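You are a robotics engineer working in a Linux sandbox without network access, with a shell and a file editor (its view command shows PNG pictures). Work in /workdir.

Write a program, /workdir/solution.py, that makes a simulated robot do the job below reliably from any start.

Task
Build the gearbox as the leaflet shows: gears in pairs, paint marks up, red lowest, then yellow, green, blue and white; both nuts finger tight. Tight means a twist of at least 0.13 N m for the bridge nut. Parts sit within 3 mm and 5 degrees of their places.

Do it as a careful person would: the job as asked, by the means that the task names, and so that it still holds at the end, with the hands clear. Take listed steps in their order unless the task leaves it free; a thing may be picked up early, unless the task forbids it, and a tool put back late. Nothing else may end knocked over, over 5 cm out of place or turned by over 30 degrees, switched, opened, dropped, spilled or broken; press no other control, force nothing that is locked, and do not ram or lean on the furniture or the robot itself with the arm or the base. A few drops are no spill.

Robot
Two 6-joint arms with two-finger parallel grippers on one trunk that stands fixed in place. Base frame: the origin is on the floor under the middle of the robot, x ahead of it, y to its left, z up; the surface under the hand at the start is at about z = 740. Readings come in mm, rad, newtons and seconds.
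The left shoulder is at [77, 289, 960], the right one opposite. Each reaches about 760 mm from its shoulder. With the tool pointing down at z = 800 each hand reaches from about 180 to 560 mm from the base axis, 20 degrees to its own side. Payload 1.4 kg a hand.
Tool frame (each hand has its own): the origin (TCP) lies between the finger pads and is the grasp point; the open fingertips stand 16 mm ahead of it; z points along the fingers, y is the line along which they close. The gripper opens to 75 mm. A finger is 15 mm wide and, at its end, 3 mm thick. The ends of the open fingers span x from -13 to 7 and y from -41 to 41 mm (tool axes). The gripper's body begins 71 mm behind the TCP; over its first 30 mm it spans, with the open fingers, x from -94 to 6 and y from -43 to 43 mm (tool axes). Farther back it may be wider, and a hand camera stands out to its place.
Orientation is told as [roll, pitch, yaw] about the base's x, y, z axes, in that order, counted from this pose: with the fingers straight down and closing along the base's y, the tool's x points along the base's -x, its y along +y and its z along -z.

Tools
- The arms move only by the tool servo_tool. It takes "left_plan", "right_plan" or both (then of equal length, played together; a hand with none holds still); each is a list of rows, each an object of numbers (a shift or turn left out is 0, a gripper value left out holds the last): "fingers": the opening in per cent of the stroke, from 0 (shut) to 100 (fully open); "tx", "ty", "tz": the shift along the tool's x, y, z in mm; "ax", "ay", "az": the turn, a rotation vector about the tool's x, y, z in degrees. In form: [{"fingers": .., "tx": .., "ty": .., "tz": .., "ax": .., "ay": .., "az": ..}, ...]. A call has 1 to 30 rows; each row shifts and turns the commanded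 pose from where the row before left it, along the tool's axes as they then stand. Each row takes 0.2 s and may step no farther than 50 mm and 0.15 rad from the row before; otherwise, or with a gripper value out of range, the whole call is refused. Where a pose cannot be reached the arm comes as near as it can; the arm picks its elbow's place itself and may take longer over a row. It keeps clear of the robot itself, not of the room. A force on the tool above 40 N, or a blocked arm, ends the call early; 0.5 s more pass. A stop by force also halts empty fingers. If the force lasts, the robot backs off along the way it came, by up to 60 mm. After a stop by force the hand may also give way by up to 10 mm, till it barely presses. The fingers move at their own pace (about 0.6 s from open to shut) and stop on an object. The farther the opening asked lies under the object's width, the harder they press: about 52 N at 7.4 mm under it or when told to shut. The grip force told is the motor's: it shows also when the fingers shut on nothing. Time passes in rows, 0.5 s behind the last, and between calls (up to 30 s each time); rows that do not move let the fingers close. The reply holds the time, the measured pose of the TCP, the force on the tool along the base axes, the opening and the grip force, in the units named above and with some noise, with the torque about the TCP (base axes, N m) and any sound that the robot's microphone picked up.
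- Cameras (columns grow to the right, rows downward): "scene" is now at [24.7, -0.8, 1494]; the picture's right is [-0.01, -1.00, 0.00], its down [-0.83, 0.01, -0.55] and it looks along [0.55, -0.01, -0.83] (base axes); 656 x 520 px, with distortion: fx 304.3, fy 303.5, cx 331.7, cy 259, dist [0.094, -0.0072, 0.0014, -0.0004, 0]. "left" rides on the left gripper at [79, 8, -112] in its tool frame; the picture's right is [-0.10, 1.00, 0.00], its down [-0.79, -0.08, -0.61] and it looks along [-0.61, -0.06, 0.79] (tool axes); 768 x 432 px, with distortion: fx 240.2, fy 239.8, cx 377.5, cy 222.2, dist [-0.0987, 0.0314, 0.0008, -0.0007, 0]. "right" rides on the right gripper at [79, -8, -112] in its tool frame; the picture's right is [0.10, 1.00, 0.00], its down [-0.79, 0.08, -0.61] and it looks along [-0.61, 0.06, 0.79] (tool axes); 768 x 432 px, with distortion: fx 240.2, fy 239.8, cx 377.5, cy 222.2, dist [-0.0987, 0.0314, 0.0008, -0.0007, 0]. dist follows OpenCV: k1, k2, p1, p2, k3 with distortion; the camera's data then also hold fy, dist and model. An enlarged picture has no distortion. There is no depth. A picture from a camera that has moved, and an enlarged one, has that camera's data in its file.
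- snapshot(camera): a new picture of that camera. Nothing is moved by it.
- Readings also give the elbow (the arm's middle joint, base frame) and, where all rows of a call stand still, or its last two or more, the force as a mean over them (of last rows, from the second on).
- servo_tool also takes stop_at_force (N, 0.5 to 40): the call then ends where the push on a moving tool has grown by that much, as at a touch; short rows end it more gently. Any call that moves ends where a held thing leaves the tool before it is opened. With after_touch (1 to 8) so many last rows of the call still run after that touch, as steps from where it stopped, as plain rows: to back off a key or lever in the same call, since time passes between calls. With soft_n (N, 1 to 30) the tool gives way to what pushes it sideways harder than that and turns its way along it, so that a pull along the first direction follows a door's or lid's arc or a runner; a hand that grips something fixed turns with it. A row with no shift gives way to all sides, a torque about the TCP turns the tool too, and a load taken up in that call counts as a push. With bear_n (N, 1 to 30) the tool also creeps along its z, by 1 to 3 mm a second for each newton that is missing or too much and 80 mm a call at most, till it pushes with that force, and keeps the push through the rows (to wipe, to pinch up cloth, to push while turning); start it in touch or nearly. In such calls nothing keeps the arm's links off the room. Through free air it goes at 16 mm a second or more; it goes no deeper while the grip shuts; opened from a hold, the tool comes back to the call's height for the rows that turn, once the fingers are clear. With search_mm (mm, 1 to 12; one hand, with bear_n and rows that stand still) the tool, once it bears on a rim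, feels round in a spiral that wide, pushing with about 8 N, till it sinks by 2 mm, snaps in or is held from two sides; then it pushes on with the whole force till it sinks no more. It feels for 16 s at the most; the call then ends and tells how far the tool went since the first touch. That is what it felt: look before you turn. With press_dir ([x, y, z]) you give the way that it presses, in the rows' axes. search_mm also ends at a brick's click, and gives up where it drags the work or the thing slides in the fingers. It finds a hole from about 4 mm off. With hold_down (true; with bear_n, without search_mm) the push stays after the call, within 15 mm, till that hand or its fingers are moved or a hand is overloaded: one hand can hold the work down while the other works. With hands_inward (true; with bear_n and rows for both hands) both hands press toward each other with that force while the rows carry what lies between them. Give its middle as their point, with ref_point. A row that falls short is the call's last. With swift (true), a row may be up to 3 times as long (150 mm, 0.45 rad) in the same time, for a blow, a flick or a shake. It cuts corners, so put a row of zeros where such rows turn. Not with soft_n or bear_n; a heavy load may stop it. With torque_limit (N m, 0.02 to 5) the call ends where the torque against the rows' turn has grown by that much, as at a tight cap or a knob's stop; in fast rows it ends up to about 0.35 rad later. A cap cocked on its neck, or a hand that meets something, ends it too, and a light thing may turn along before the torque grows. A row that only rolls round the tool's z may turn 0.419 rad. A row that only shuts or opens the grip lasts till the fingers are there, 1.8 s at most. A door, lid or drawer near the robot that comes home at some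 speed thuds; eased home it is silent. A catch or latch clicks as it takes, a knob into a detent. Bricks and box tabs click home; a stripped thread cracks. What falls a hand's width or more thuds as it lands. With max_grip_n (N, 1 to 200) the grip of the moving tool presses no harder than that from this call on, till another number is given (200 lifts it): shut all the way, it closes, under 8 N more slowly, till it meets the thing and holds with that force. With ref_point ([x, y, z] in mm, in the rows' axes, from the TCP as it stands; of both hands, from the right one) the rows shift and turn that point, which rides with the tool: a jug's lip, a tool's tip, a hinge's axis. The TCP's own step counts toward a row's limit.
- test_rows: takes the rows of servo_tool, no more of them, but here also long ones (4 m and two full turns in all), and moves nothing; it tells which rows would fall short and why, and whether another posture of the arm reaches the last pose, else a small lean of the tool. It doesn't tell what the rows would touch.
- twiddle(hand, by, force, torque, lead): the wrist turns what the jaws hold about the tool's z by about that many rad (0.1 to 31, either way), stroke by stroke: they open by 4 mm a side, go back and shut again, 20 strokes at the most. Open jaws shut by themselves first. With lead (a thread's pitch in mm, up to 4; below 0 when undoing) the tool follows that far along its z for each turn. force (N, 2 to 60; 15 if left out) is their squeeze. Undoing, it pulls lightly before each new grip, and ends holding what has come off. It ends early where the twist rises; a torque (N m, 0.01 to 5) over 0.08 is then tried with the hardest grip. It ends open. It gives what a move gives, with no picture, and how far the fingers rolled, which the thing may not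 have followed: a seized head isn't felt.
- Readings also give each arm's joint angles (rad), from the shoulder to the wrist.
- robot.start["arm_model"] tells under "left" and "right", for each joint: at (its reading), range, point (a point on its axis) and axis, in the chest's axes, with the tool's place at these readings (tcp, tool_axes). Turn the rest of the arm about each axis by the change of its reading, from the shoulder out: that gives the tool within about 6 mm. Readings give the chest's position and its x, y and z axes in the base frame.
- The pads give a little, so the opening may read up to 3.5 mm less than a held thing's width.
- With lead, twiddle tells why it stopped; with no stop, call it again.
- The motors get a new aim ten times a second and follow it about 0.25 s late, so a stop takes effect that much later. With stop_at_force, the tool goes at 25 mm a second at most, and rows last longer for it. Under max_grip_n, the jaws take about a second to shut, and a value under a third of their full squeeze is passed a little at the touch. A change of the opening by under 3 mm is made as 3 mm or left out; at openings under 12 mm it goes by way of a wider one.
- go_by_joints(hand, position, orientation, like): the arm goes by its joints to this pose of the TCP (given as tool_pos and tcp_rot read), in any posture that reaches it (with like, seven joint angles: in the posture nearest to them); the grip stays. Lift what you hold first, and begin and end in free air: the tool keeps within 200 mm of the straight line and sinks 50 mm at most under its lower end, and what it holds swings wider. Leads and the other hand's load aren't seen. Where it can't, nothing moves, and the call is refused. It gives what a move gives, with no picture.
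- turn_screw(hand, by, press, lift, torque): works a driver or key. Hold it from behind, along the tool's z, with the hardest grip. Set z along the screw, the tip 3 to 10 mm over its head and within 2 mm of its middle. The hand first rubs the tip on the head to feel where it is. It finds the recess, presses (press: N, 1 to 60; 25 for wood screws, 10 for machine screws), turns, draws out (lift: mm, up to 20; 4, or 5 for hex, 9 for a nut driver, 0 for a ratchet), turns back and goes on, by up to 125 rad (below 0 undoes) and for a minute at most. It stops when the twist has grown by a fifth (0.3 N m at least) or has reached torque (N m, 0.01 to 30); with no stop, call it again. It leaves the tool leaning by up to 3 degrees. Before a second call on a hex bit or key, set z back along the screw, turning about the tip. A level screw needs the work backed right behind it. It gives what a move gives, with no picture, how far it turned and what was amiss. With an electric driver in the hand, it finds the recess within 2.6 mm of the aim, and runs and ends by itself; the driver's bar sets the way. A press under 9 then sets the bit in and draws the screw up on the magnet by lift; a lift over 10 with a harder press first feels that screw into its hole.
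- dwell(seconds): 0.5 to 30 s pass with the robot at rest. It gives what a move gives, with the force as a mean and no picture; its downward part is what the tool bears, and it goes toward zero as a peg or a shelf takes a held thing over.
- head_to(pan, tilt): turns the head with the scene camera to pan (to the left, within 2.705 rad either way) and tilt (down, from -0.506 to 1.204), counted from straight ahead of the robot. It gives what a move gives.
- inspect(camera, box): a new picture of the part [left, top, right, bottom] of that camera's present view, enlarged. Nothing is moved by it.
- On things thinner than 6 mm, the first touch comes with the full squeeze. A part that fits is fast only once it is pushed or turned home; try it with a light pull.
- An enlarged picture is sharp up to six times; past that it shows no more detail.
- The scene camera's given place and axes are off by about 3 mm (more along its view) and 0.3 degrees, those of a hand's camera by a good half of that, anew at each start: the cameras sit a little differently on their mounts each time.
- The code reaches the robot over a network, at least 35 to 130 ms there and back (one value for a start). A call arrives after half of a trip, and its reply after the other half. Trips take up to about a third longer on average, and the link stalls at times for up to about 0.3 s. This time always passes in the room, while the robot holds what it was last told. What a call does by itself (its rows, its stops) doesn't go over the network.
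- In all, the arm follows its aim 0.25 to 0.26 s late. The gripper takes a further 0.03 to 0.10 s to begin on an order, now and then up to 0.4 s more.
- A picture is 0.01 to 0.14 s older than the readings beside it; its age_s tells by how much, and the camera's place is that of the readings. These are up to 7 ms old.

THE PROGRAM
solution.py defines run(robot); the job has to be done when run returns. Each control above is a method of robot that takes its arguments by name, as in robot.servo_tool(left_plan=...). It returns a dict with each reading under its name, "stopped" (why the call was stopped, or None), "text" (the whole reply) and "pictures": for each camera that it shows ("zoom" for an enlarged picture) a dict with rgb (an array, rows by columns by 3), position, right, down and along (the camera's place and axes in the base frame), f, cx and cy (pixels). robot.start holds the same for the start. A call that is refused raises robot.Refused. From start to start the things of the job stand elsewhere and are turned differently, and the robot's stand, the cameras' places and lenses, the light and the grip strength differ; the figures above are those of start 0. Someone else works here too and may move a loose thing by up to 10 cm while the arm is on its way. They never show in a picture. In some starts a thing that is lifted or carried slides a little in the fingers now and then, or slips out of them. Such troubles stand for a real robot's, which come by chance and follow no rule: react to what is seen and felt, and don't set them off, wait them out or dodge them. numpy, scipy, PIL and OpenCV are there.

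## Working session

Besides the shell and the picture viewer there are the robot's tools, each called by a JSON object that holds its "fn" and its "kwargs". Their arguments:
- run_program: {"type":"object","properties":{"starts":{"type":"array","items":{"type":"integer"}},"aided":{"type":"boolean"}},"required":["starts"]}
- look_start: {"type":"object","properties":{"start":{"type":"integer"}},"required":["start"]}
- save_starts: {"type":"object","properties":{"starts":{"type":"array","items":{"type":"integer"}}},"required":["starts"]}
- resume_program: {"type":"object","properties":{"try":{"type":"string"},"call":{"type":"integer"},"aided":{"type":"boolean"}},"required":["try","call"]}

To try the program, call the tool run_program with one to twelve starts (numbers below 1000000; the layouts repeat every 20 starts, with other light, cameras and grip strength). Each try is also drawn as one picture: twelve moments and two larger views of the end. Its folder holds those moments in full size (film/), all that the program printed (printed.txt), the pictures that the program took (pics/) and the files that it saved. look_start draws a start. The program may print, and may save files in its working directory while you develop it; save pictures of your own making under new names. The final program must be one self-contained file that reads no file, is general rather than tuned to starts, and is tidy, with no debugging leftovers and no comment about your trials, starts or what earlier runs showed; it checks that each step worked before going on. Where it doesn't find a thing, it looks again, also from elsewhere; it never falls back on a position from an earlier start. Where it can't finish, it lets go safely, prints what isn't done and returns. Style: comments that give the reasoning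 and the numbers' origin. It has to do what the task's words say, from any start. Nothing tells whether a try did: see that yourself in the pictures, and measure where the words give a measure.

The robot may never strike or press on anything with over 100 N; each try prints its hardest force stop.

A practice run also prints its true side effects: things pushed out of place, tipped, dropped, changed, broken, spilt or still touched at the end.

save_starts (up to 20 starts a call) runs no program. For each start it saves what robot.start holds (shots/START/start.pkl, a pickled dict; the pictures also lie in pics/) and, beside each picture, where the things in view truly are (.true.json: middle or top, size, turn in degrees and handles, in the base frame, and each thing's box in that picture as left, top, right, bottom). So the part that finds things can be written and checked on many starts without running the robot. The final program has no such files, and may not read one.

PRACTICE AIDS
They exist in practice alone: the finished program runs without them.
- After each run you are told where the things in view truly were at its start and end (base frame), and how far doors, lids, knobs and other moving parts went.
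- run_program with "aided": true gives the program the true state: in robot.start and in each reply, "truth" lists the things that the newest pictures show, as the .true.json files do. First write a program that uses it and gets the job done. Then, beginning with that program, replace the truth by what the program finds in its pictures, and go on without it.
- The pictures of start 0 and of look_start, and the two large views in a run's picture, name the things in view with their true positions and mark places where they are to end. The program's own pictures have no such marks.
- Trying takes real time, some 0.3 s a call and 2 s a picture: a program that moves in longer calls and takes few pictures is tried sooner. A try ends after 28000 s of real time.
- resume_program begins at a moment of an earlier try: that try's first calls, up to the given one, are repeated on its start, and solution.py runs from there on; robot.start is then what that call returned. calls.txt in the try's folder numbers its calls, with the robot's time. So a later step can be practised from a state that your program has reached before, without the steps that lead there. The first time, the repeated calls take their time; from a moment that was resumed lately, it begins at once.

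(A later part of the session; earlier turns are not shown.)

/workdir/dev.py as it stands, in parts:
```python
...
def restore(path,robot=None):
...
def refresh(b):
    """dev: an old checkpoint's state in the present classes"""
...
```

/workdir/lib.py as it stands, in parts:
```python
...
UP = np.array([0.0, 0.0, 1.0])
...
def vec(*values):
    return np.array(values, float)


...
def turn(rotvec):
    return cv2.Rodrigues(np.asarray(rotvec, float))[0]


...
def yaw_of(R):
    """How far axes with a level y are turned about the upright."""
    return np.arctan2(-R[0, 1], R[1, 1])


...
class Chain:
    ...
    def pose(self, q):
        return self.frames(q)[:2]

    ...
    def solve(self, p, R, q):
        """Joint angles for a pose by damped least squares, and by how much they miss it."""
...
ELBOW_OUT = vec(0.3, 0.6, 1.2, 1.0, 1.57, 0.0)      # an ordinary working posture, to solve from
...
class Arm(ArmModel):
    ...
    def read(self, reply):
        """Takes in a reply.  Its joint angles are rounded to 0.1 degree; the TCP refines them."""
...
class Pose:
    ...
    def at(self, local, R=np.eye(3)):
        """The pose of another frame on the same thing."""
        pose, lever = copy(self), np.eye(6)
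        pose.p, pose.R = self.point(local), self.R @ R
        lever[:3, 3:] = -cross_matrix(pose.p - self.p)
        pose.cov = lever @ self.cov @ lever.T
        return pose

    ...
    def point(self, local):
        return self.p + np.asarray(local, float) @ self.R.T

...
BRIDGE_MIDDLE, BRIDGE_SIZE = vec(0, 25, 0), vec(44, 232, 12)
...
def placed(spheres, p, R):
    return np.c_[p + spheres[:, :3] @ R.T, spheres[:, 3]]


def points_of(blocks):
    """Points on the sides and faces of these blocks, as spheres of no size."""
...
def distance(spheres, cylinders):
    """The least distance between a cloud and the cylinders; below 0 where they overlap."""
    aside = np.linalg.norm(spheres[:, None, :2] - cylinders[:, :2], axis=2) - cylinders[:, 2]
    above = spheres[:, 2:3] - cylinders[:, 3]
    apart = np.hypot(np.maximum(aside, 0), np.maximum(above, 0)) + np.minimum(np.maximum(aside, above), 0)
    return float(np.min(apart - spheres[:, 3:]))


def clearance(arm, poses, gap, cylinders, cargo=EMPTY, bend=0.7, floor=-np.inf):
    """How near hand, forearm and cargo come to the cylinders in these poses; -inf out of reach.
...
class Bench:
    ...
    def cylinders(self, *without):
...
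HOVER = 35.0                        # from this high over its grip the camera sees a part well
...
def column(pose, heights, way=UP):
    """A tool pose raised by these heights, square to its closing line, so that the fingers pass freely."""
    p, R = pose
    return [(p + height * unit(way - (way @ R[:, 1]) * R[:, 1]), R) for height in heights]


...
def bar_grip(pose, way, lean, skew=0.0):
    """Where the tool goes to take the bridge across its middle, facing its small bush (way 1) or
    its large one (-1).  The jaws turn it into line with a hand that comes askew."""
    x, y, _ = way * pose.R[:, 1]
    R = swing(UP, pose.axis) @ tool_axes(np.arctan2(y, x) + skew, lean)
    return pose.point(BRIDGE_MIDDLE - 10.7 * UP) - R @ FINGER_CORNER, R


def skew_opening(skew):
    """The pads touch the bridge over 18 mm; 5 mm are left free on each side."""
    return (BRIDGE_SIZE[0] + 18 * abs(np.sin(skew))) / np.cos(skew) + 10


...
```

```bash
cd /workdir; cat dry.py off.py; cat src/55_room.py; sed -n 1,44p src/60_bench.py
```

```text
"""planning-only rehearsal of the whole job: dry.py seed count [moved]"""
exec(open('off.py').read())
import os
VERB=os.environ.get('V')
def note(*a):
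    if VERB: print('  ',*a)
def st(*a): pass
ROOM=[]
_route=route
def route(arm,p,R,gap,cyl,cargo):
    t=time.process_time();way=_route(arm,p,R,gap,cyl,cargo)
    ROOM.append((clearance(arm,way,gap,cyl,cargo,0.2),time.process_time()-t,CUR[0]));return way
CUR=['']
def follow(a,poses,opening=None,learn=0,**o):
    q=a.posture.q+a.deviation(a.posture)
    for p,R in poses:
        q,miss=a.links.solve(p,R,q)
        if miss>1.5: print('   short by %.1f'%miss,CUR[0],p,q);break
    a.goal=poses[-1];a.moved_to(q-a.deviation(Posture(q,a.posture.slack,a.posture.load)));a.p,a.R=a.goal
    if opening: a.gap=opening
Arm.follow=follow
Arm.set_fingers=lambda a,o:setattr(a,'gap',min(o,75))
def anchor(a): follow(a,[a.parking])
Arm.anchor=anchor
def close_on(arm,part,width): arm.gap=width-1
def check_hold(arm): pass
def sight(arm,part,prior,shape=None,turns=None):
    if not arm.sees(prior.p): print('   unseen',part.name,CUR[0])
    part.pose=Pose(prior.p,prior.R);return part.pose
def tighten(b,nut):
    arm,lean,yaw=plan_strokes(b,nut)
    b.travel(arm,*grip_pose(nut,tool_axes(yaw-.5,lean),nut.pose.p+20*UP),opening=27);b.park(arm)
def height_over(arm,seat): return (arm.held.pose.moved(arm.p,arm.R).p-seat.p)[2]
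Bench.survey=lambda b:None
CPS=[sorted(glob.glob(d+'/cp*.pkl'),key=lambda f:int(f.split('cp')[-1][:-4]))[1] for d in glob.glob('runs/040_*')+glob.glob('runs/054_*')]
for seed in range(int(sys.argv[1]),int(sys.argv[1])+int(sys.argv[2])):
    rng=np.random.default_rng(seed);f=CPS[seed%len(CPS)];b=refresh(restore(f));K=b.kit
    K.shafts[0].placed=False;K.shafts[0].pose=Pose(K.shafts[0].first_seen)
    shift=rng.normal(0,5,3)*[1,1,.6];b.move_frame(shift,turn(rng.normal(0,.006,3)))
    moved=int(sys.argv[3]) if len(sys.argv)>3 else 0;ROOM.clear();t0=time.process_time();bad=[]
    for part in K.order:
        CUR[0]=part.name
        if moved and part.kind!='shaft' and rng.random()<.5:
            old=part.pose;others=b.cylinders(part)[1:]
            for _ in range(50):
                pose=old.at(part.middle);pose.p=pose.p+rng.uniform(30,100)*heading(rng.uniform(0,6.3));pose.R=turn(rng.uniform(-.3,.3)*UP)@pose.R;pose=pose.at(-part.middle)
                cloud=placed(points_of(part.blocks),pose.p,pose.R)
                if distance(cloud,others)>5 and 320<cloud[:,0].min() and cloud[:,0].max()<630 and -420<cloud[:,1].min() and cloud[:,1].max()<380: part.pose=pose;break
        at=part.pose.point(part.middle)
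        try: build(b,part)
        except Trouble as t:
            bad.append((part.name,at,str(t)));part.placed=True;part.pose=b.seat(part)
            for a in b.arms: a.held=None;a.posture.load=0;anchor(a)
    r=sorted(ROOM)[:2];print(seed,f.split('/')[1],shift,'%.0fs'%(time.process_time()-t0),'least',[('%.0f'%x[0],x[2]) for x in r],'slowest %.0f'%max(x[1] for x in ROOM),bad,flush=True)
exec(open('/workdir/lib.py').read()+open('/workdir/dev.py').read())
import glob,json,sys
from plot import *
def bgr(v): return (v.rgb if hasattr(v,'rgb') else np.clip(v,0,255).astype(np.uint8))[...,::-1].copy()
def last(name): return sorted(glob.glob('/workdir/runs/*/'+name))[-1]
TRUE={t['name']:t for t in json.load(open('/workdir/shots/0/pics/000_scene.true.json'))['things']}
def draw(im,v,P,col=(255,0,255),closed=False,s=1):
    uv=(v.project(P)+0.5)*s-0.5
    cv2.polylines(im,[np.int32(np.round(uv.reshape(-1,2)*16))],closed,col,1,cv2.LINE_AA,4)
def circ(c,r,n=60): return np.array(c,float)+r*heading(np.linspace(0,2*np.pi,n))


# ------------------------------------------------------------------------------------------------
# Keeping clear.  What stands on the mat is a list of upright cylinders (x, y, radius, top), and
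# what moves is a cloud of spheres (x, y, z, radius).
# ------------------------------------------------------------------------------------------------
EMPTY = np.zeros((0, 4))


def spheres_along(a, b, radius, pitch=7.0):
    a, b = np.asarray(a, float), np.asarray(b, float)
    return np.linspace(np.r_[a, radius], np.r_[b, radius], int(norm(b - a) / pitch) + 2)


@lru_cache(maxsize=64)
def hand_spheres(gap, side):
    """The hand in the tool's axes, measured in the other hand's pictures: the fingers, which widen
    and thicken toward the body, the body's face, its motor, and the camera on its bar."""
    cloud = []
    for back, sign in product(np.linspace(0, 78, 13), (-1, 1)):
        far, thick = np.interp(back, (0, 42, 58, 66), (-5, -43, -70, -100)), 3 + back / 3
        for y in (gap / 2, gap / 2 + thick):
            cloud.append(spheres_along((7, sign * y, 16 - back), (far, sign * y, 16 - back), 0))
    cloud += [spheres_along((5, y, -67), (-92, y, -67), 5) for y in np.linspace(-38, 38, 11)]
    cloud += [spheres_along((-44, 0, -95), (-44, 0, -190), 32, 15),
              spheres_along((0, 8 * side, -123), (88, 8 * side, -123), 8),
              spheres_along((86, 8 * side, -120), (90, 8 * side, -124), 19)]
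    return np.vstack(cloud)


def placed(spheres, p, R):
    return np.c_[p + spheres[:, :3] @ R.T, spheres[:, 3]]


def points_of(blocks):
    """Points on the sides and faces of these blocks, as spheres of no size."""
    cloud = []
    for y, radius, low, high in blocks:
        sides = product([radius], np.linspace(low, high, int((high - low) / 15) + 2))
        for r, z in (*sides, *product(np.arange(0.1, radius - 4, 9), (low, high))):
            cloud.append(vec(0, y, z) + r * heading(np.arange(0, 2 * np.pi, 8 / r)))
    return np.pad(np.vstack(cloud), ((0, 0), (0, 1)))


def cylinders_of(blocks, pose):
    """Cylinders that hold these blocks; blocks that lie or lean are covered by many thin ones."""
    if abs(pose.axis[2]) > 0.99:
        return [(*pose.point((0, y, high))[:2], radius, max(pose.point([(0, y, low), (0, y, high)])[:, 2]))
                for y, radius, low, high in blocks]
    return [(x, y, 2, z + 1) for x, y, z in pose.point(points_of(blocks)[:, :3])]


def distance(spheres, cylinders):
    """The least distance between a cloud and the cylinders; below 0 where they overlap."""
    aside = np.linalg.norm(spheres[:, None, :2] - cylinders[:, :2], axis=2) - cylinders[:, 2]
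    above = spheres[:, 2:3] - cylinders[:, 3]
    apart = np.hypot(np.maximum(aside, 0), np.maximum(above, 0)) + np.minimum(np.maximum(aside, above), 0)
    return float(np.min(apart - spheres[:, 3:]))


def clearance(arm, poses, gap, cylinders, cargo=EMPTY, bend=0.7, floor=-np.inf):
    """How near hand, forearm and cargo come to the cylinders in these poses; -inf out of reach.
    It looks no further once the room is under `floor`."""
    least, links, hand = np.inf, None, np.vstack([hand_spheres(round(gap), arm.side), cargo])
    for p, R in poses:
        links = arm.links_for(p, R, links, bend)
        if links is None:
            return -np.inf
        elbow, wrist = arm.links.frames(links)[2][2:4]
        motors = spheres_along(p + R @ vec(-44, 0, -166), wrist, 50, 25)
        cloud = np.vstack([placed(hand, p, R), motors, spheres_along(elbow, wrist, 45, 30)])
        least = min(least, distance(cloud, cylinders))
        if least < floor:
            break
    return least


def detours(p0, R0, p, R):
    """Ways between two poses as lists of legs, the shortest first: straight, over what is between
    them, or round it on the near or the far side, turning the hand evenly, early or late."""
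    ways = []
    for option in product((0, 15, 30, 50, 80, 120, 170, 230), (0, -60, -130, 60, 120), (0, 1), (0, -0.35, 0.35), (0, -0.5, 0.5)):
        rise, aside, arch, along, early = option
        a, b = (at_height(end, max(end[2], min(p0[2], p[2]) + rise)) for end in (p0, p))
        via = a + (0.5 + along) * (b - a) + vec(aside, 0, 0)
        via = at_height(via, max(a[2], b[2]) if arch else via[2]), turn((0.5 + early) * turn_of(R @ R0.T)) @ R0
        corners = [(p0, R0), (a, R0), via, (b, R), (p, R)] if any(option) else [(p0, R0), (p, R)]
        legs = [(a, b) for a, b in zip(corners, corners[1:]) if norm(a[0] - b[0]) + norm(a[1] - b[1]) > 1e-3]
        ways.append((sum(norm(a[0] - b[0]) for a, b in legs) + 20 * abs(early) + 60 * abs(along), legs))
    return [legs for _, legs in sorted(ways, key=lambda way: way[0])]


def route(arm, p, R, gap, cylinders, cargo):
    """Poses that lead to p, R by the shortest way that has room to spare, else by the roomiest."""
    bend = min(0.55, (arm.posture.q + arm.deviation(arm.posture))[2] - 0.15)     # it may begin stretched
    room_at = lambda poses, floor: clearance(arm, poses, gap, cylinders, cargo, bend, floor)
    ends = min(room_at([end], -np.inf) for end in (arm.goal, (p, R)))    # no way has more room
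    most, best = min(0, ends - 3), None
    for legs in detours(*arm.goal, p, R):
        room = room_at([pose for a, b in legs for pose in arm.poses_to(*b, 12, a)], most + 0.5)
        if room > most + 0.5:
            most, best = room, [pose for a, b in legs for pose in arm.poses_to(*b, 30, a)] or [(p, R)]
        if most > min(18, ends - 2):
            break
    if best is None:
        raise Trouble(f"the {arm.name} hand finds no free way")
    return best


# ------------------------------------------------------------------------------------------------
# The bench: the robot with what it knows of the things before it.
# ------------------------------------------------------------------------------------------------
# The base's plate and the feet of its posts, as blocks.
BASE_BLOCKS = ([(y, radius, 0, 6) for y, radius in ((0, 58), (62, 45), (-40, 42), (95, 35))]
               + [(y, radius, 0, top) for y in STUD_AT.values() for radius, top in ((27, 6), (16, 22))])
# Poses of the left hand (the right one's are mirrored): x, y, z, yaw, lean, roll.  The tour covers the
# reach in which the work is done and turns every joint widely, while neighbouring pictures still
# share most of their view.  The lookouts show the mat, also behind the gearbox.
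TOUR = [(330, 250, 1000, -0.3, 0.0, 0.0), (400, 300, 995, -0.7, 0.2, 0.15),
        (480, 250, 995, -0.9, 0.45, 0.0), (510, 200, 995, -0.3, 0.5, -0.15),
        (460, 60, 1000, -0.55, 0.5, 0.0), (400, 20, 1000, 0.0, 0.35, 0.15),
        (350, 0, 995, 0.4, 0.15, 0.0), (330, 100, 1060, -0.2, 0.3, -0.2),
        (260, 150, 1000, -0.6, -0.1, 0.0), (270, 40, 900, 0.0, 0.1, 0.1),
        (290, 120, 860, -0.4, 0.4, 0.0), (280, 280, 860, -0.2, 0.1, -0.2),
        (300, 380, 900, -0.8, 0.3, 0.2), (300, 350, 1000, 0.2, 0.0, 0.0)]
LOOKOUTS = [(490, 230, 975, -0.9, 0.3, 0.0), (440, 150, 975, 0.5, 0.2, 0.0)]
VIEWPOINTS = [(0.0, 0.0), (0.45, 0.8), (0.45, -0.8)]     # lean and yaw: from above, and from each side


def mirrored(arm, x, y, z, yaw, lean, roll):
    return vec(x, arm.side * y, z), tool_axes(arm.side * yaw, lean) @ turn(vec(arm.side * roll, 0, 0))


def line_through(small, large):
    """The base's axes, from a point on its thin side and one on its thick side."""
    return turn(np.arctan2(large[0] - small[0], small[1] - large[1]) * UP)


class Bench:
    def __init__(self, robot):
        self.robot, self.kit = robot, Kit()
        self.arms, self.calibrated = [], False
        self.reference = None        # the last tiles in which every part was accounted for

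    # -- where things are
    def base(self):
        """The base's pose by its studs: its place by the better seen, its line by both."""
        R = line_through(*(stud.pose.p for stud in self.kit.studs))
        stud = min(self.kit.studs, key=lambda stud: np.trace(stud.pose.cov[:3, :3]))
        return Pose(stud.pose.p - R @ vec(0, stud.station, stud.height), R)
```

```bash
cd /workdir; for d in runs/054* runs/040*; do echo "## $d"; awk '/^== 16 /{p=1} /^== 17 /{p=0} p' $d/log.txt | grep -E "^plan" | sed -E 's/np.float64//g; s/<[^>]*>//' | cut -c1-150;  awk '/^== 17 /{p=1} p' $d/log.txt | grep -E "lower|feel|nut on" | cut -c1-60 | tr '\n' ';' ; echo; done
```

```text
## runs/054_start60
plan ((1.4275694938399486), 9.677569493839949, .Arm object at 0x7fec57164550>, 1, 0.75, (-0.3))
   lower err [-0.46  0.36  2.52] rot [-0.24 -0.44  0.1 ] F [;nut on [-0.25  0.38  6.4 ] [-0.18  0.08 28.45];   lower err [-0.41 -0.46  3.25] rot [-0.03 -0.03 -0.07] F [;nut on [-0.41 -0.49  7.26] [   0.01    0.19 -102.81];
## runs/054_start72
plan ((5.25), 12.0, .Arm object at 0x7f6aac0dc550>, 1, 0.75, (-0.22499999999999998))
   lower err [-0.39  0.18  8.85] rot [-0.23 -0.36 -0.02] F [;   feel err [-1.24 -0.36  3.19] rot [-0.08  0.04 -0.  ] F [ ;nut on [-1.18 -0.29  7.08] [-0.16  0.16 28.65];   lower err [-0.45 -0.49  3.92] rot [-0.   -0.01 -0.09] F [;nut on [-0.44 -0.64  8.  ] [   0.4     0.28 -100.43];
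## runs/054_start73

## runs/054_start75
plan ((6.75), 12.0, .Arm object at 0x7fab5c9d0550>, 1, 0.75, (-0.14999999999999997))
   lower err [0.13 0.23 9.22] rot [-0.17 -0.35 -0.1 ] F [ 4.;   feel err [-0.94 -0.24  3.22] rot [-0.16 -0.13 -0.23] F [ ;nut on [-0.88 -0.27  7.24] [-0.13  0.2  31.25];   lower err [-0.36 -0.86  3.58] rot [ 0.11 -0.36 -0.07] F [;nut on [-0.3  -0.94  7.64] [   0.25    0.3  -102.87];
## runs/054_start76
plan ((6.75), 12.0, .Arm object at 0x7faa1ab1c550>, 1, 0.75, (-0.14999999999999997))
   lower err [-0.86  0.16  3.73] rot [-0.02 -0.01 -0.12] F [;nut on [-0.85  0.17  7.65] [-0.07  0.1  25.32];   lower err [-0.11 -0.31  3.7 ] rot [-0.04 -0.17 -0.04] F [;nut on [-0.1  -0.44  7.75] [   0.21    0.24 -103.  ];
## runs/054_start77
plan ((1.4042092073809176), 9.654209207380918, .Arm object at 0x7f1c9dff8550>, 1, 0.75, (-0.3))
   lower err [ 0.67 -0.14  9.78] rot [-0.4  -0.87  0.05] F [;   feel err [ 1.4  -1.04  9.52] rot [-0.27 -1.31  0.11] F [2;nut on [ 1.73 -0.99 13.6 ] [-0.65 -1.23 28.39];   lower err [ 1.05 -0.72  9.55] rot [-0.67 -1.08  0.07] F [;   feel err [ 1.94 -1.14  9.55] rot [-0.41 -1.36  0.05] F [-;nut on [ 2.21 -1.15 13.67] [-0.78 -1.24 28.34];   lower err [-0.39  0.34  2.66] rot [-0.19 -0.14  0.03] F [;nut on [-1.27 -0.15  6.66] [-0.38  0.45 28.35];   lower err [-0.23 -0.46  2.79] rot [ 0.   -0.17  0.01] F [;nut on [-0.15 -0.57  6.84] [   0.01    0.41 -102.7 ];
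## runs/054_start79
plan ((3.7499999999999982), 12.0, .Arm object at 0x7f60cf602cf0>, -1, 0.75, (0.3000000000000001))
   lower err [-1.08  0.41  3.36] rot [ 0.01  0.13 -0.08] F [;nut on [-1.15  0.4   7.38] [-0.1   0.4  25.45];   lower err [ 0.85  0.61 10.16] rot [ 0.49 -1.17  0.12] F [;   feel err [ 0.88  0.89 10.05] rot [ 0.39 -1.06 -0.08] F [5;nut on [ 1.08  0.87 14.15] [   1.2    -0.48 -100.36];   lower err [-0.06 -1.56  3.57] rot [ 0.01 -0.23 -0.14] F [;nut on [-0.02 -1.55  7.53] [  -0.07    0.16 -100.26];
## runs/040_start41
plan ((-2.9218557956866746), 6.828144204313325, .Arm object at 0x7fadd95c0690>, 1, 0.75, (-0.375))
   lower err [-0.19  0.62  3.13] rot [ 0.07 -0.03  0.05] F [;nut on [-0.11  0.67  7.01] [ 0.    0.   28.46];   lower err [ 1.36 -2.5   2.09] rot [-0.15 -0.24 -0.16] F [;   lower err [ 1.19 -2.09  1.37] rot [-0.21 -0.18 -0.04] F [;   lower err [-0.31 -0.51  2.33] rot [-0.13  0.2  -0.02] F [;nut on [-0.33 -0.56  6.32] [ -0.07   0.43 -99.95];
## runs/040_start42
plan ((2.2499999999999964), 12.0, .Arm object at 0x7fe771ced400>, -1, 0.75, (0.37500000000000017))
   lower err [-1.06 -0.3   3.59] rot [-0.49 -0.33 -0.18] F [;nut on [-1.03 -0.4   7.58] [-0.26  0.06 27.97];   lower err [ 1.42 -1.11  1.35] rot [-0.25 -0.22 -0.29] F [;   lower err [-0.28  0.84  2.47] rot [ 0.38  0.3  -0.06] F [;   lower err [-0.01 -0.24  3.21] rot [-0.08  0.03 -0.01] F [;nut on [-0.04 -0.36  7.29] [   0.19    0.41 -100.01];
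## runs/040_start47
plan ((5.25), 12.0, .Arm object at 0x7f05b9900690>, 1, 0.75, (-0.22499999999999998))
plan ((8.25), 12.0, .Arm object at 0x7f05b9900690>, 1, 0.75, (-0.07499999999999996))
   lower err [ 0.84 -0.24  9.66] rot [-0.39 -0.82 -0.  ] F [;   feel err [ 2.49 -0.75  9.76] rot [-0.45 -1.51  0.06] F [ ;nut on [ 2.85 -0.78 13.82] [-0.86 -1.37 28.16];   lower err [1.68 1.09 9.43] rot [-0.63 -0.9   0.24] F [ 3.;   feel err [3.96 0.56 9.33] rot [-0.36 -1.22  0.24] F [ 4.2;nut on [ 4.14  0.43 13.42] [-0.67 -1.07 28.41];   lower err [-0.33  0.27  3.91] rot [-0.18 -0.27  0.02] F [;nut on [-1.07 -0.14  7.84] [-0.22 -0.11 28.23];   lower err [ 0.04 -1.02  1.18] rot [0.12 0.01 0.03] F [-0.;   lower err [-0.04 -0.36  2.4 ] rot [ 0.19  0.1  -0.  ] F [;   lower err [-0.25  0.03  3.17] rot [ 0.24 -0.43 -0.01] F [;nut on [-0.21  0.03  7.24] [   0.33    0.08 -100.4 ];
## runs/040_start48
plan ((4.312937027815), 11.062937027815, .Arm object at 0x7f684d0b0690>, 1, 0.75, (-0.22499999999999998))
   lower err [-0.68 -0.18  3.  ] rot [-0.   -0.04  0.01] F [;nut on [-0.62 -0.18  6.93] [ 0.16  0.23 85.55];   lower err [ 1.45 -0.52  2.14] rot [-0.12 -0.02 -0.03] F [;   lower err [ 1.97 -1.23  3.16] rot [-0.21 -0.32  0.13] F [;   lower err [-0.23 -0.04  3.52] rot [-0.03 -0.01  0.04] F [;nut on [-0.24 -0.13  7.51] [  0.02   0.17 -99.95];
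## runs/040_start49
plan ((6.75), 12.0, .Arm object at 0x7fdaf63d8690>, 1, 0.75, (-0.14999999999999997))
   lower err [-1.01  0.26  3.81] rot [-0.16 -0.25 -0.1 ] F [;nut on [-1.01  0.23  7.84] [-0.3   0.13 25.28];   lower err [ 0.87 -0.8   1.16] rot [-0.17 -0.16 -0.03] F [;   lower err [ 0.61 -0.42  3.3 ] rot [-0.03 -0.05 -0.01] F [;   lower err [-0.04 -0.39  3.56] rot [-0.31 -0.07 -0.04] F [;nut on [-0.03 -0.51  7.6 ] [   0.09    0.12 -100.09];
## runs/040_start51
plan ((5.25), 12.0, .Arm object at 0x7fc51ee98690>, 1, 0.75, (-0.22499999999999998))
   lower err [-0.57 -0.42  3.49] rot [-0.01  0.14  0.02] F [;nut on [-0.57 -0.4   7.39] [-0.11  0.17 28.11];   lower err [ 0.39 -1.24  1.96] rot [-0.36 -0.12  0.06] F [;   lower err [ 0.79 -1.    2.38] rot [-0.18 -0.22  0.03] F [;   lower err [-0.33 -0.28  3.08] rot [ 0.12 -0.15  0.39] F [;nut on [-0.29 -0.31  7.08] [  0.36   0.32 -42.44];
```

```bash
cd /workdir; sed -n 62,233p src/60_bench.py; for d in runs/054_start60 runs/054_start77; do awk '/^== 17 /{p=1} p' $d/log.txt | grep -E "^plan"; done
```

```text
    # -- moving about
    def around(self, arm):
        """What an arm has to keep clear of, and the cargo that it has to keep clear."""
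        if not arm.held:
            return self.cylinders(), EMPTY
        return self.cylinders(arm.held.part), placed(points_of(arm.held.part.blocks), arm.held.pose.p, arm.held.pose.R)

    def travel(self, arm, p, R, opening=None, learn=0.6):
        """Takes the hand, and what it holds, to a pose by a free way."""
        arm.follow(route(arm, p, R, max(arm.gap, opening or 0), *self.around(arm)), opening, learn)

    def park(self, arm):
        self.travel(arm, *arm.parking, learn=0.0)
        arm.anchor()

    # -- looking round
    def in_sight(self, view, point, *without):
        """Whether no other known thing stands at a point, or between it and a camera."""
        return distance(spheres_along(point - 4 * UP, view.pos, 2, 4), self.cylinders(*without)) > 0

    def still_there(self, part, tiles):
        """False unless a part shows where it was, or is hidden there."""
        if part.pose is None:
            return False
        view = min(tiles, key=lambda tile: abs(np.mean(tile[1][2:]) - part.pose.p[1]))[0]
        if not part.placed and not self.in_sight(view, part.pose.p, part):
            return True
        pose = fit(part.outline(), view, Pose(part.pose.p, part.pose.R, (2.5, 2.5, 0.3), 0.005, 0.03))
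        self.dev.append('%.2f' % likeness(part, view, pose))  # DEV
        return likeness(part, view, pose) > 0.25

    def looks(self):
        """Tiles of the whole table, from one place after another."""
        yield scene_tiles(self.robot, 2, 3)
        yield scene_tiles(self.robot, 2, 3, 0.35, 0.85)
        for arm in self.arms if self.calibrated else ():
            tiles = []
            for lookout in LOOKOUTS:
                self.travel(arm, *mirrored(arm, *lookout), opening=STROKE)
                tiles += hand_tiles(arm)
            self.park(arm)
            yield tiles

    def overlook(self, point, least_lean=0.0, aside=0.0):
        """Points a hand at a point from over the gearbox's height, and returns its arm."""
        options, cylinders = [], self.cylinders()
        over = lambda R: (point + R[:, 2] * (STUD_TOP + HOVER - point[2]) / R[2, 2], R)
        for lean, arm in product([lean for lean in LEANS if lean >= least_lean], self.arms):
            room, yaw = best_yaw(arm, yaws_round(arm.bearing_of(point) + aside),
                                 lambda yaw: [over(tool_axes(yaw, lean))], STROKE, cylinders, point)
            options.append((room - 10 * lean + 0.01 * arm.side * point[1], room, arm, over(tool_axes(yaw, lean))))
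        _, room, arm, pose = max(options, key=lambda option: option[0])
        if room < 0:
            raise Trouble("no hand reaches a place to look from")
        self.travel(arm, *pose, opening=STROKE)
        return arm

    def locate(self, part, changed):
        """Looks closely for a part, which may lie any way, where the table has changed and where the
        part was last seen.  Its empty place has changed too, so the farthest area comes first."""
        was, found = part.last_seen, [(0.3, None)]
        changed = sorted(changed, key=lambda area: -norm(middle_of(area) - was)) + [area_round([was], 20)]
        others = np.array([other.pose.point(other.centre) for other in self.kit.parts if other.pose])
        for viewpoint, area in product(VIEWPOINTS, changed):
            arm = self.overlook(middle_of(area), *viewpoint)
            x0, x1, y0, y1 = area_round([middle_of(area)], part.span + 20)
            view = arm.look(list(product((x0, x1, *area[:2]), (y0, y1, *area[2:]), (MAT, MAT + 40))))
            self.park(arm)
            for value, pose in search_fallen(part, view, area):      # it is hardly where another part is
                found.append((value * (1.0 if cdist([pose.point(part.centre)], others).min() > 10 else 0.6), pose))
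            value, part.pose = max(found, key=lambda f: f[0])
            located(part, view, area, viewpoint, value)  # DEV
            if value > 0.45:     # a part gives 0.4 to 0.7, other things under 0.35
                break
        if part.pose and part.stands():
            part.pose = Pose(at_height(part.pose.p, MAT + part.height), turn(yaw_of(part.pose.R) * UP))

    def find_base(self, marks, tiles):
        """Finds the base by its two bearings or shafts, and puts all that is on it there."""
        for (small, _), (large, _) in product(*(search(mark, tiles) for mark in marks)):
            if abs(norm((small.p - large.p)[:2]) - SHAFT_AT[THIN]) < 3:
                R = line_through(small.p, large.p)
                for part in self.kit.parts:
                    if part.placed:
                        part.pose = Pose(at_height(large.p + part.station * R[:, 1], part.level), R, 3)
                note('base found', large.p, np.degrees(yaw_of(R)))  # DEV
                return True
        return False

    def survey(self):
        """Makes sure that the base and the loose parts are where they were, for someone may move them,
        and looks for those that are not; a part that is not found has no pose.  The arms are parked."""
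        marks = [shaft if shaft.placed else shaft.onto for shaft in self.kit.shafts]
        loose = [part for part in self.kit.order if not part.placed]
        tiles, looks = scene_tiles(self.robot, 1, 2), self.looks()
        self.dev = []  # DEV
        adrift = not all(self.still_there(mark, tiles) for mark in marks)
        for part in loose:       # one that has fallen is found first, for it may hide the others
            if not self.still_there(part, tiles):
                note('gone', part.name)  # DEV
                part.forget()
                if self.calibrated and part.last_seen is not None:
                    self.locate(part, changes(self.reference, tiles))
        note('there', ' '.join(self.dev), 'adrift' * adrift)  # DEV
        while (adrift or not all(part.pose for part in loose)) and (look := next(looks, None)):
            adrift = adrift and not self.find_base(marks, look)
            for part in loose:
                if marks[0].pose and not part.pose:
                    part.pose = next((pose for pose, view in search(part, look) if self.in_sight(view, pose.p)), None)
                    if self.calibrated: note('found', part.name, part.pose and part.pose.p)  # DEV
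        if not marks[0].pose:
            raise Trouble("the base is not to be found")
        if self.reference is None or all(part.pose for part in loose):
            self.reference = tiles

    # -- getting ready
    def prepare(self):
        """Finds the parts, and calibrates the arms."""
        self.arms = [Arm(self.robot, name) for name in ("left", "right")]
        for arm in self.arms:
            arm.anchor()
        self.survey()
        for part in self.kit.order:
            part.first_seen = part.pose.p if part.pose else None
        shots = [shot for arm in self.arms for shot in self.tour(arm)]
        adjust_bundle(shots, *match_corners([view for _, _, view in shots]))
        self.level_frame(shots)
        self.calibrated = True

    def tour(self, arm):
        """Takes an arm round its tour and returns its shots.  As yet the hand may be 20 mm from where
        it is reckoned, so the low poses are raised till they have ample room."""
        shots = []
        for p, R in (mirrored(arm, *pose) for pose in TOUR):
            while p[2] < 980 and clearance(arm, arm.poses_to(p, R, 20), STROKE, self.cylinders(), bend=0.3) < 30:
                p = p + 20 * UP
                note('tour raised', p)  # DEV
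            arm.go(p, R, step=35)
            view = arm.look()
            shots.append((arm, arm.posture, view))
        self.park(arm)
        return shots

    def move_frame(self, shift, R):
        for arm in self.arms:
            arm.links = arm.links.moved(shift, R)
            arm.moved_to(arm.posture.q)
            arm.goal = arm.p, arm.R

    def level_frame(self, shots):
        """Turns and shifts the arms' common frame, which the bundle adjustment leaves up to some degrees
        off, so that the gears lie where the survey has them: on a level mat."""
        # The TCP's readings are right to some millimetres, which is good enough to find the gears by.
        self.move_frame(*rigid_fit([arm.tool_pose(posture)[0] for arm, posture, _ in shots],
                                   [arm.chain.pose(posture.q)[0] for arm, posture, _ in shots]))
        seen = {}
        for arm in self.arms:
            for lookout in LOOKOUTS:
                self.travel(arm, *mirrored(arm, *lookout))
                for gear in self.kit.gears:
                    if gear.pose and arm.side * gear.pose.p[1] > 0 and arm.sees(gear.pose.p):
                        prior = seen.get(gear, Pose(gear.pose.p, shift=(7, 7, 4))).loosened(0.5, 0.01)
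                        pose, view = observe(arm, gear.shape, prior)
                        note(gear.name, '%.2f' % likeness(gear, view, pose, True), pose.p - gear.pose.p, np.degrees(turn_of(pose.R)))  # DEV
                        if likeness(gear, view, pose, by_teeth=True) > 0.3:
                            seen[gear] = pose
            self.park(arm)
        if len(seen) < 5:
            raise Trouble("the hand cameras show too few gears to level the frame by")
        shift, R = rigid_fit([pose.p for pose in seen.values()], [gear.pose.p for gear in seen])
        self.move_frame(shift, R)
        note('level', np.degrees(turn_of(R)), np.array([shift + R @ pose.p - gear.pose.p for gear, pose in seen.items()]).T)  # DEV
plan left 0.45 [-28.65 -28.65]
plan left 0.45 [-28.65 -28.65]
plan right 0.25 [11.46 28.65]
plan left 10.5 lean 0.15 yaws [ 0.05 -1.29]
plan right 0.25 [11.46 28.65]
plan left 0.55 [-28.65 -28.65]
plan left 0.55 [-28.65 -28.65]
plan right 0.25 [11.46 28.65]
plan left 10.5 lean 0.15 yaws [ 0.02 -1.26]
plan right 0.25 [11.46 28.65]
```

```bash
cd /workdir; cat > t57.py <<'E'
exec(open('off.py').read())
def note(*a): pass
for d in ('040_start41','054_start77','040_start42'):
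    cps=sorted(glob.glob('runs/'+d+'/cp*.pkl'),key=lambda f:int(f.split('cp')[-1][:-4]))
    b=refresh(restore(cps[-3]));br=b.kit.bridge;others=b.cylinders(br);print(d,br.pose.point(BRIDGE_MIDDLE),yaw_of(br.pose.R))
    seat=b.seat(br)
    for arm in b.arms:
        way = 1 if arm.side * seat.R[1, 1] < 0 else -1
        for off in (0,15,30):
          for lean in (0.65,0.75,0.8):
            out=[]
            for skew in np.arange(0,0.61,0.075)*-arm.side:
                g=bar_grip(br.pose,way,lean,skew);g=(g[0]-off*way*br.pose.R[:,1],g[1])
                turned = br.pose.at(BRIDGE_MIDDLE-vec(0,off*way,0));turned.R = turn(skew * UP) @ turned.R
                r1=distance(placed(points_of(br.blocks), turned.point(-BRIDGE_MIDDLE+vec(0,off*way,0)), turned.R), others)
                r2=clearance(arm, column(g, (HOVER, 15, 0)),skew_opening(skew), others)
                q,miss=arm.links.solve(*g,ELBOW_OUT)
                out.append('%4.0f/%4.0f(%.2f %.2f)'%(r1,r2,q[2],q[4]))
            print(arm.name[0],off,lean,' '.join(out[::2]))
print(b.arms[0].chain.limits)
E
python3 t57.py
```

```text
040_start41 [596.79 -30.52 764.02] -0.0010209475761149948
l 0 0.65   15/-inf(0.40 0.99)   15/-inf(0.43 0.95)   15/-inf(0.44 0.93)   15/-inf(0.44 0.92)    6/-inf(0.45 0.93)
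l 0 0.75   15/-inf(0.51 0.90)   15/-inf(0.51 0.86)   15/-inf(0.51 0.83)   15/-inf(0.50 0.82)    6/-inf(0.50 0.83)
l 0 0.8   15/-inf(0.03 0.85)   15/-inf(0.03 0.80)   15/-inf(0.33 0.78)   15/-inf(0.53 0.78)    6/-inf(0.53 0.79)
l 15 0.65   15/-inf(0.44 0.98)   15/-inf(0.46 0.95)   15/-inf(0.46 0.93)   13/-inf(0.47 0.92)   -3/-inf(0.49 0.93)
l 15 0.75   15/-inf(0.11 0.89)   15/-inf(0.35 0.85)   15/-inf(0.53 0.83)   13/-inf(0.23 0.83)   -3/-inf(0.03 0.83)
l 15 0.8   15/-inf(0.03 0.84)   15/-inf(0.03 0.80)   15/-inf(0.03 0.78)   13/-inf(0.03 0.78)   -3/-inf(0.03 0.79)
l 30 0.65   15/-inf(0.48 0.98)   15/-inf(0.48 0.94)   15/-inf(0.49 0.93)    6/-inf(0.51 0.92)   -6/-inf(0.53 0.94)
l 30 0.75   15/-inf(0.03 0.88)   15/-inf(0.03 0.84)   15/-inf(0.03 0.83)    6/-inf(0.03 0.83)   -6/-inf(0.03 0.84)
l 30 0.8   15/-inf(0.03 0.83)   15/-inf(0.03 0.79)   15/-inf(0.03 0.78)    6/-inf(0.03 0.78)   -6/-inf(0.03 0.79)
r 0 0.65   15/-inf(0.52 0.97)   15/-inf(0.53 0.94)   15/-inf(0.03 0.92)   15/-inf(0.03 0.92)   12/-inf(0.03 0.93)
r 0 0.75   15/-inf(0.03 0.87)   15/-inf(0.03 0.84)   15/-inf(0.04 0.82)   15/-inf(0.04 0.83)   12/-inf(0.03 0.84)
r 0 0.8   15/-inf(0.06 0.82)   15/-inf(0.08 0.79)   15/-inf(0.08 0.77)   15/-inf(0.07 0.78)   12/-inf(0.05 0.79)
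r 15 0.65   15/-inf(0.03 0.96)   15/-inf(0.03 0.93)   15/-inf(0.03 0.92)   15/-inf(0.03 0.92)    3/-inf(0.03 0.93)
r 15 0.75   15/-inf(0.06 0.86)   15/-inf(0.08 0.83)   15/-inf(0.08 0.82)   15/-inf(0.07 0.83)    3/-inf(0.06 0.84)
r 15 0.8   15/-inf(0.11 0.81)   15/-inf(0.12 0.78)   15/-inf(0.11 0.77)   15/-inf(0.10 0.78)    3/-inf(0.08 0.80)
r 30 0.65   15/-inf(0.03 0.96)   15/-inf(0.03 0.93)   15/-inf(0.04 0.92)   13/-inf(0.05 0.92)   -5/-inf(0.04 0.94)
r 30 0.75   15/-inf(0.11 0.86)   15/-inf(0.12 0.83)   15/-inf(0.11 0.82)   13/-inf(0.10 0.83)   -5/-inf(0.09 0.84)
r 30 0.8   15/-inf(0.16 0.81)   15/-inf(0.16 0.78)   15/-inf(0.15 0.77)   13/-inf(0.13 0.78)   -5/-inf(0.11 0.80)
054_start77 [604.96 -30.92 764.  ] 0.002162790036885537
l 0 0.65   15/-inf(0.38 0.99)   15/-inf(0.41 0.96)   15/-inf(0.43 0.93)   15/-inf(0.43 0.92)    7/-inf(0.44 0.92)
l 0 0.75   15/-inf(0.49 0.90)   15/-inf(0.50 0.86)   15/-inf(0.50 0.83)   15/-inf(0.49 0.83)    7/-inf(0.48 0.83)
l 0 0.8   15/-inf(0.03 0.85)   15/-inf(0.33 0.80)   15/-inf(0.53 0.79)   15/-inf(0.52 0.78)    7/-inf(0.51 0.78)
l 15 0.65   15/-inf(0.42 0.99)   15/-inf(0.44 0.95)   15/-inf(0.45 0.93)   14/-inf(0.46 0.92)   -2/-inf(0.47 0.92)
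l 15 0.75   15/-inf(0.53 0.90)   15/-inf(0.53 0.86)   15/-inf(0.52 0.83)   14/-inf(0.51 0.82)   -2/-inf(0.52 0.83)
l 15 0.8   15/-inf(0.03 0.84)   15/-inf(0.03 0.80)   15/-inf(0.03 0.78)   14/-inf(0.03 0.77)   -2/-inf(0.03 0.78)
l 30 0.65   15/-inf(0.46 0.98)   15/-inf(0.47 0.95)   15/-inf(0.48 0.93)    7/-inf(0.49 0.92)   -6/-inf(0.51 0.93)
l 30 0.75   15/-inf(0.03 0.88)   15/-inf(0.03 0.84)   15/-inf(0.03 0.82)    7/-inf(0.03 0.83)   -6/-inf(0.03 0.84)
l 30 0.8   15/-inf(0.03 0.84)   15/-inf(0.03 0.79)   15/-inf(0.03 0.78)    7/-inf(0.03 0.78)   -6/-inf(0.03 0.79)
r 0 0.65   15/-inf(0.03 0.96)   15/-inf(0.03 0.93)   15/-inf(0.04 0.92)   15/-inf(0.04 0.92)   12/-inf(0.04 0.93)
r 0 0.75   15/-inf(0.09 0.87)   15/-inf(0.11 0.83)   15/-inf(0.11 0.82)   15/-inf(0.10 0.82)   12/-inf(0.09 0.84)
r 0 0.8   15/-inf(0.15 0.82)   15/-inf(0.15 0.78)   15/-inf(0.15 0.77)   15/-inf(0.13 0.78)   12/-inf(0.11 0.79)
r 15 0.65   15/-inf(0.04 0.96)   15/-inf(0.07 0.93)   15/-inf(0.08 0.92)   15/-inf(0.08 0.92)    4/-inf(0.07 0.93)
r 15 0.75   15/-inf(0.15 0.86)   15/-inf(0.15 0.83)   15/-inf(0.15 0.82)   15/-inf(0.13 0.83)    4/-inf(0.12 0.84)
r 15 0.8   15/-inf(0.19 0.81)   15/-inf(0.19 0.78)   15/-inf(0.18 0.77)   15/-inf(0.16 0.78)    4/-inf(0.14 0.80)
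r 30 0.65   15/-inf(0.09 0.95)   15/-inf(0.11 0.93)   15/-inf(0.11 0.92)   13/-inf(0.11 0.92)   -5/-inf(0.10 0.94)
r 30 0.75   15/-inf(0.19 0.85)   15/-inf(0.19 0.83)   15/-inf(0.18 0.82)   13/-inf(0.16 0.83)   -5/-inf(0.14 0.85)
r 30 0.8   15/-inf(0.47 0.80)   15/-inf(0.23 0.78)   15/-inf(0.21 0.77)   13/-inf(0.19 0.78)   -5/-inf(0.16 0.80)
040_start42 [600.72 -28.24 764.01] 0.004910376606337099
l 0 0.65   15/-inf(0.48 1.00)   15/-inf(0.49 0.96)   15/-inf(0.49 0.93)   15/-inf(0.51 0.92)    6/-inf(0.53 0.93)
l 0 0.75   15/-inf(0.03 0.91)   15/-inf(0.03 0.86)   15/-inf(0.03 0.83)   15/-inf(0.03 0.83)    6/-inf(0.03 0.83)
l 0 0.8   15/-inf(0.05 0.86)   15/-inf(0.03 0.81)   15/-inf(0.03 0.78)   15/-inf(0.03 0.78)    6/-inf(0.03 0.78)
l 15 0.65   15/-inf(0.51 0.99)   15/-inf(0.52 0.96)   15/-inf(0.50 0.93)   13/-inf(0.03 0.92)   -3/-inf(0.03 0.93)
l 15 0.75   15/-inf(0.03 0.90)   15/-inf(0.03 0.85)   15/-inf(0.03 0.83)   13/-inf(0.03 0.82)   -3/-inf(0.03 0.83)
l 15 0.8   15/-inf(0.07 0.85)   15/-inf(0.05 0.80)   15/-inf(0.07 0.78)   13/-inf(0.06 0.78)   -3/-inf(0.05 0.79)
l 30 0.65   15/-inf(0.03 0.98)   15/-inf(0.03 0.95)   15/-inf(0.03 0.93)    6/-inf(0.03 0.92)   -6/-inf(0.03 0.93)
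l 30 0.75   15/-inf(0.04 0.89)   15/-inf(0.06 0.85)   15/-inf(0.07 0.83)    6/-inf(0.07 0.82)   -6/-inf(0.06 0.83)
l 30 0.8   15/-inf(0.10 0.84)   15/-inf(0.11 0.80)   15/-inf(0.11 0.78)    6/-inf(0.10 0.78)   -6/-inf(0.08 0.79)
r 0 0.65   15/-inf(0.03 0.97)   15/-inf(0.03 0.94)   15/-inf(0.04 0.92)   15/-inf(0.05 0.92)   12/-inf(0.05 0.93)
r 0 0.75   15/-inf(0.10 0.87)   15/-inf(0.12 0.83)   15/-inf(0.11 0.82)   15/-inf(0.10 0.83)   12/-inf(0.09 0.84)
r 0 0.8   15/-inf(0.15 0.82)   15/-inf(0.16 0.78)   15/-inf(0.15 0.77)   15/-inf(0.13 0.78)   12/-inf(0.11 0.79)
r 15 0.65   15/-inf(0.04 0.96)   15/-inf(0.07 0.93)   15/-inf(0.08 0.92)   15/-inf(0.08 0.92)    3/-inf(0.07 0.94)
r 15 0.75   15/-inf(0.15 0.86)   15/-inf(0.16 0.83)   15/-inf(0.15 0.82)   15/-inf(0.13 0.83)    3/-inf(0.12 0.84)
r 15 0.8   15/-inf(0.11 0.81)   15/-inf(0.20 0.78)   15/-inf(0.18 0.77)   15/-inf(0.16 0.78)    3/-inf(0.14 0.80)
r 30 0.65   15/-inf(0.09 0.95)   15/-inf(0.11 0.93)   15/-inf(0.11 0.92)   12/-inf(0.11 0.93)   -6/-inf(0.10 0.94)
r 30 0.75   15/-inf(0.19 0.85)   15/-inf(0.19 0.83)   15/-inf(0.18 0.82)   12/-inf(0.16 0.83)   -6/-inf(0.14 0.85)
r 30 0.8   15/-inf(0.36 0.80)   15/-inf(0.22 0.78)   15/-inf(0.21 0.77)   12/-inf(0.19 0.78)   -6/-inf(0.16 0.80)
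[[-2.58  3.02]
 [-1.54  2.06]
 [ 0.03  3.05]
 [-1.54  1.54]
 [ 0.03  3.11]
 [-2.06  2.06]]
```

```bash
cd /workdir; sed -i 's/0.075)\*-arm.side/0.075)*arm.side/; s/for lean in (0.65,0.75,0.8)/for lean in (0.75,0.8)/; s/for d in (.*/for d in ("040_start41","054_start77"):/; s/out\[::2\]/out[2:]/; s/(%.2f %.2f)/(%.2f)/; s/q\[2\],q\[4\]/q[2]/' t57.py; python3 t57.py
```

```text
040_start41 [596.79 -30.52 764.02] -0.0010209475761149948
l 0 0.75   15/-inf(0.48)   15/-inf(0.16)   15/-inf(0.07)   15/-inf(0.45)   15/-inf(0.62)   15/-inf(0.72)   12/   6(0.80)
l 0 0.8   15/-inf(0.03)   15/-inf(0.05)   15/-inf(0.49)   15/-inf(0.67)   15/   9(0.78)   15/   2(0.86)   12/  -4(0.92)
l 15 0.75   15/-inf(0.03)   15/-inf(0.03)   15/-inf(0.36)   15/-inf(0.60)   15/-inf(0.72)   15/   8(0.81)   15/   5(0.88)
l 15 0.8   15/-inf(0.03)   15/-inf(0.30)   15/-inf(0.61)   15/  13(0.75)   15/   9(0.85)   15/   3(0.93)   15/  -3(0.99)
l 30 0.75   15/-inf(0.03)   15/-inf(0.17)   15/-inf(0.54)   15/-inf(0.70)   15/  12(0.80)   15/   8(0.88)   15/   4(0.95)
l 30 0.8   15/-inf(0.04)   15/-inf(0.51)   15/-inf(0.70)   15/  16(0.83)   15/  11(0.92)   15/   7(0.99)   15/   0(1.05)
r 0 0.75   15/-inf(0.06)   15/-inf(0.51)   15/-inf(0.69)   15/   7(0.81)   15/   3(0.90)   13/   2(0.98)    6/   2(1.03)
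r 0 0.8   15/-inf(0.39)   15/-inf(0.66)   15/   9(0.81)   15/   6(0.92)   15/   2(1.00)   13/  -0(1.07)    6/  -3(1.13)
r 15 0.75   15/-inf(0.24)   15/-inf(0.60)   15/  14(0.76)   15/  10(0.87)   15/   5(0.96)   15/   1(1.03)   15/  -2(1.08)
r 15 0.8   15/-inf(0.51)   15/-inf(0.72)   15/  13(0.86)   15/   8(0.96)   15/   4(1.05)   15/  -0(1.11)   15/  -4(1.17)
r 30 0.75   15/-inf(0.42)   15/-inf(0.67)   15/  16(0.81)   15/  15(0.91)   15/   9(1.00)   15/   5(1.07)   15/  -1(1.12)
r 30 0.8   15/-inf(0.58)   15/  16(0.77)   15/  16(0.90)   15/  15(1.00)   15/   9(1.08)   15/   4(1.15)   15/  -1(1.21)
054_start77 [604.96 -30.92 764.  ] 0.002162790036885537
l 0 0.75   15/-inf(0.52)   15/-inf(0.51)   15/-inf(0.21)   15/-inf(0.16)   15/-inf(0.48)   15/-inf(0.62)   12/-inf(0.71)
l 0 0.8   15/-inf(0.03)   15/-inf(0.03)   15/-inf(0.25)   15/-inf(0.55)   15/-inf(0.69)   15/   2(0.78)   12/  -3(0.85)
l 15 0.75   15/-inf(0.03)   15/-inf(0.03)   15/-inf(0.07)   15/-inf(0.46)   15/-inf(0.63)   15/-inf(0.73)   15/   4(0.80)
l 15 0.8   15/-inf(0.03)   15/-inf(0.05)   15/-inf(0.49)   15/-inf(0.67)   15/   6(0.78)   15/   3(0.87)   15/  -3(0.93)
l 30 0.75   15/-inf(0.03)   15/-inf(0.03)   15/-inf(0.36)   15/-inf(0.60)   15/-inf(0.73)   15/   5(0.81)   15/   1(0.88)
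l 30 0.8   15/-inf(0.05)   15/-inf(0.24)   15/-inf(0.61)   15/  15(0.75)   15/   9(0.85)   15/   4(0.93)   15/  -0(0.99)
r 0 0.75   15/-inf(0.53)   15/-inf(0.72)   15/  10(0.85)   15/   6(0.94)   15/   2(1.02)   14/   0(1.08)    7/  -0(1.13)
r 0 0.8   15/-inf(0.66)   15/  13(0.82)   15/   8(0.94)   15/   5(1.03)   15/   1(1.10)   14/  -2(1.17)    7/  -3(1.22)
r 15 0.75   15/-inf(0.61)   15/  16(0.78)   15/  13(0.89)   15/   9(0.99)   15/   4(1.06)   15/  -0(1.12)   15/  -4(1.18)
r 15 0.8   15/-inf(0.72)   15/  16(0.87)   15/  13(0.98)   15/   8(1.07)   15/   3(1.14)   15/  -1(1.20)   15/  -5(1.26)
r 30 0.75   15/-inf(0.67)   15/  16(0.82)   15/  16(0.93)   15/  15(1.02)   15/   9(1.10)   15/   5(1.16)   15/  -1(1.21)
r 30 0.8   15/  16(0.76)   15/  16(0.90)   15/  16(1.01)   15/  15(1.10)   15/   9(1.17)   15/   4(1.24)   15/  -2(1.29)
[[-2.58  3.02]
 [-1.54  2.06]
 [ 0.03  3.05]
 [-1.54  1.54]
 [ 0.03  3.11]
 [-2.06  2.06]]
```

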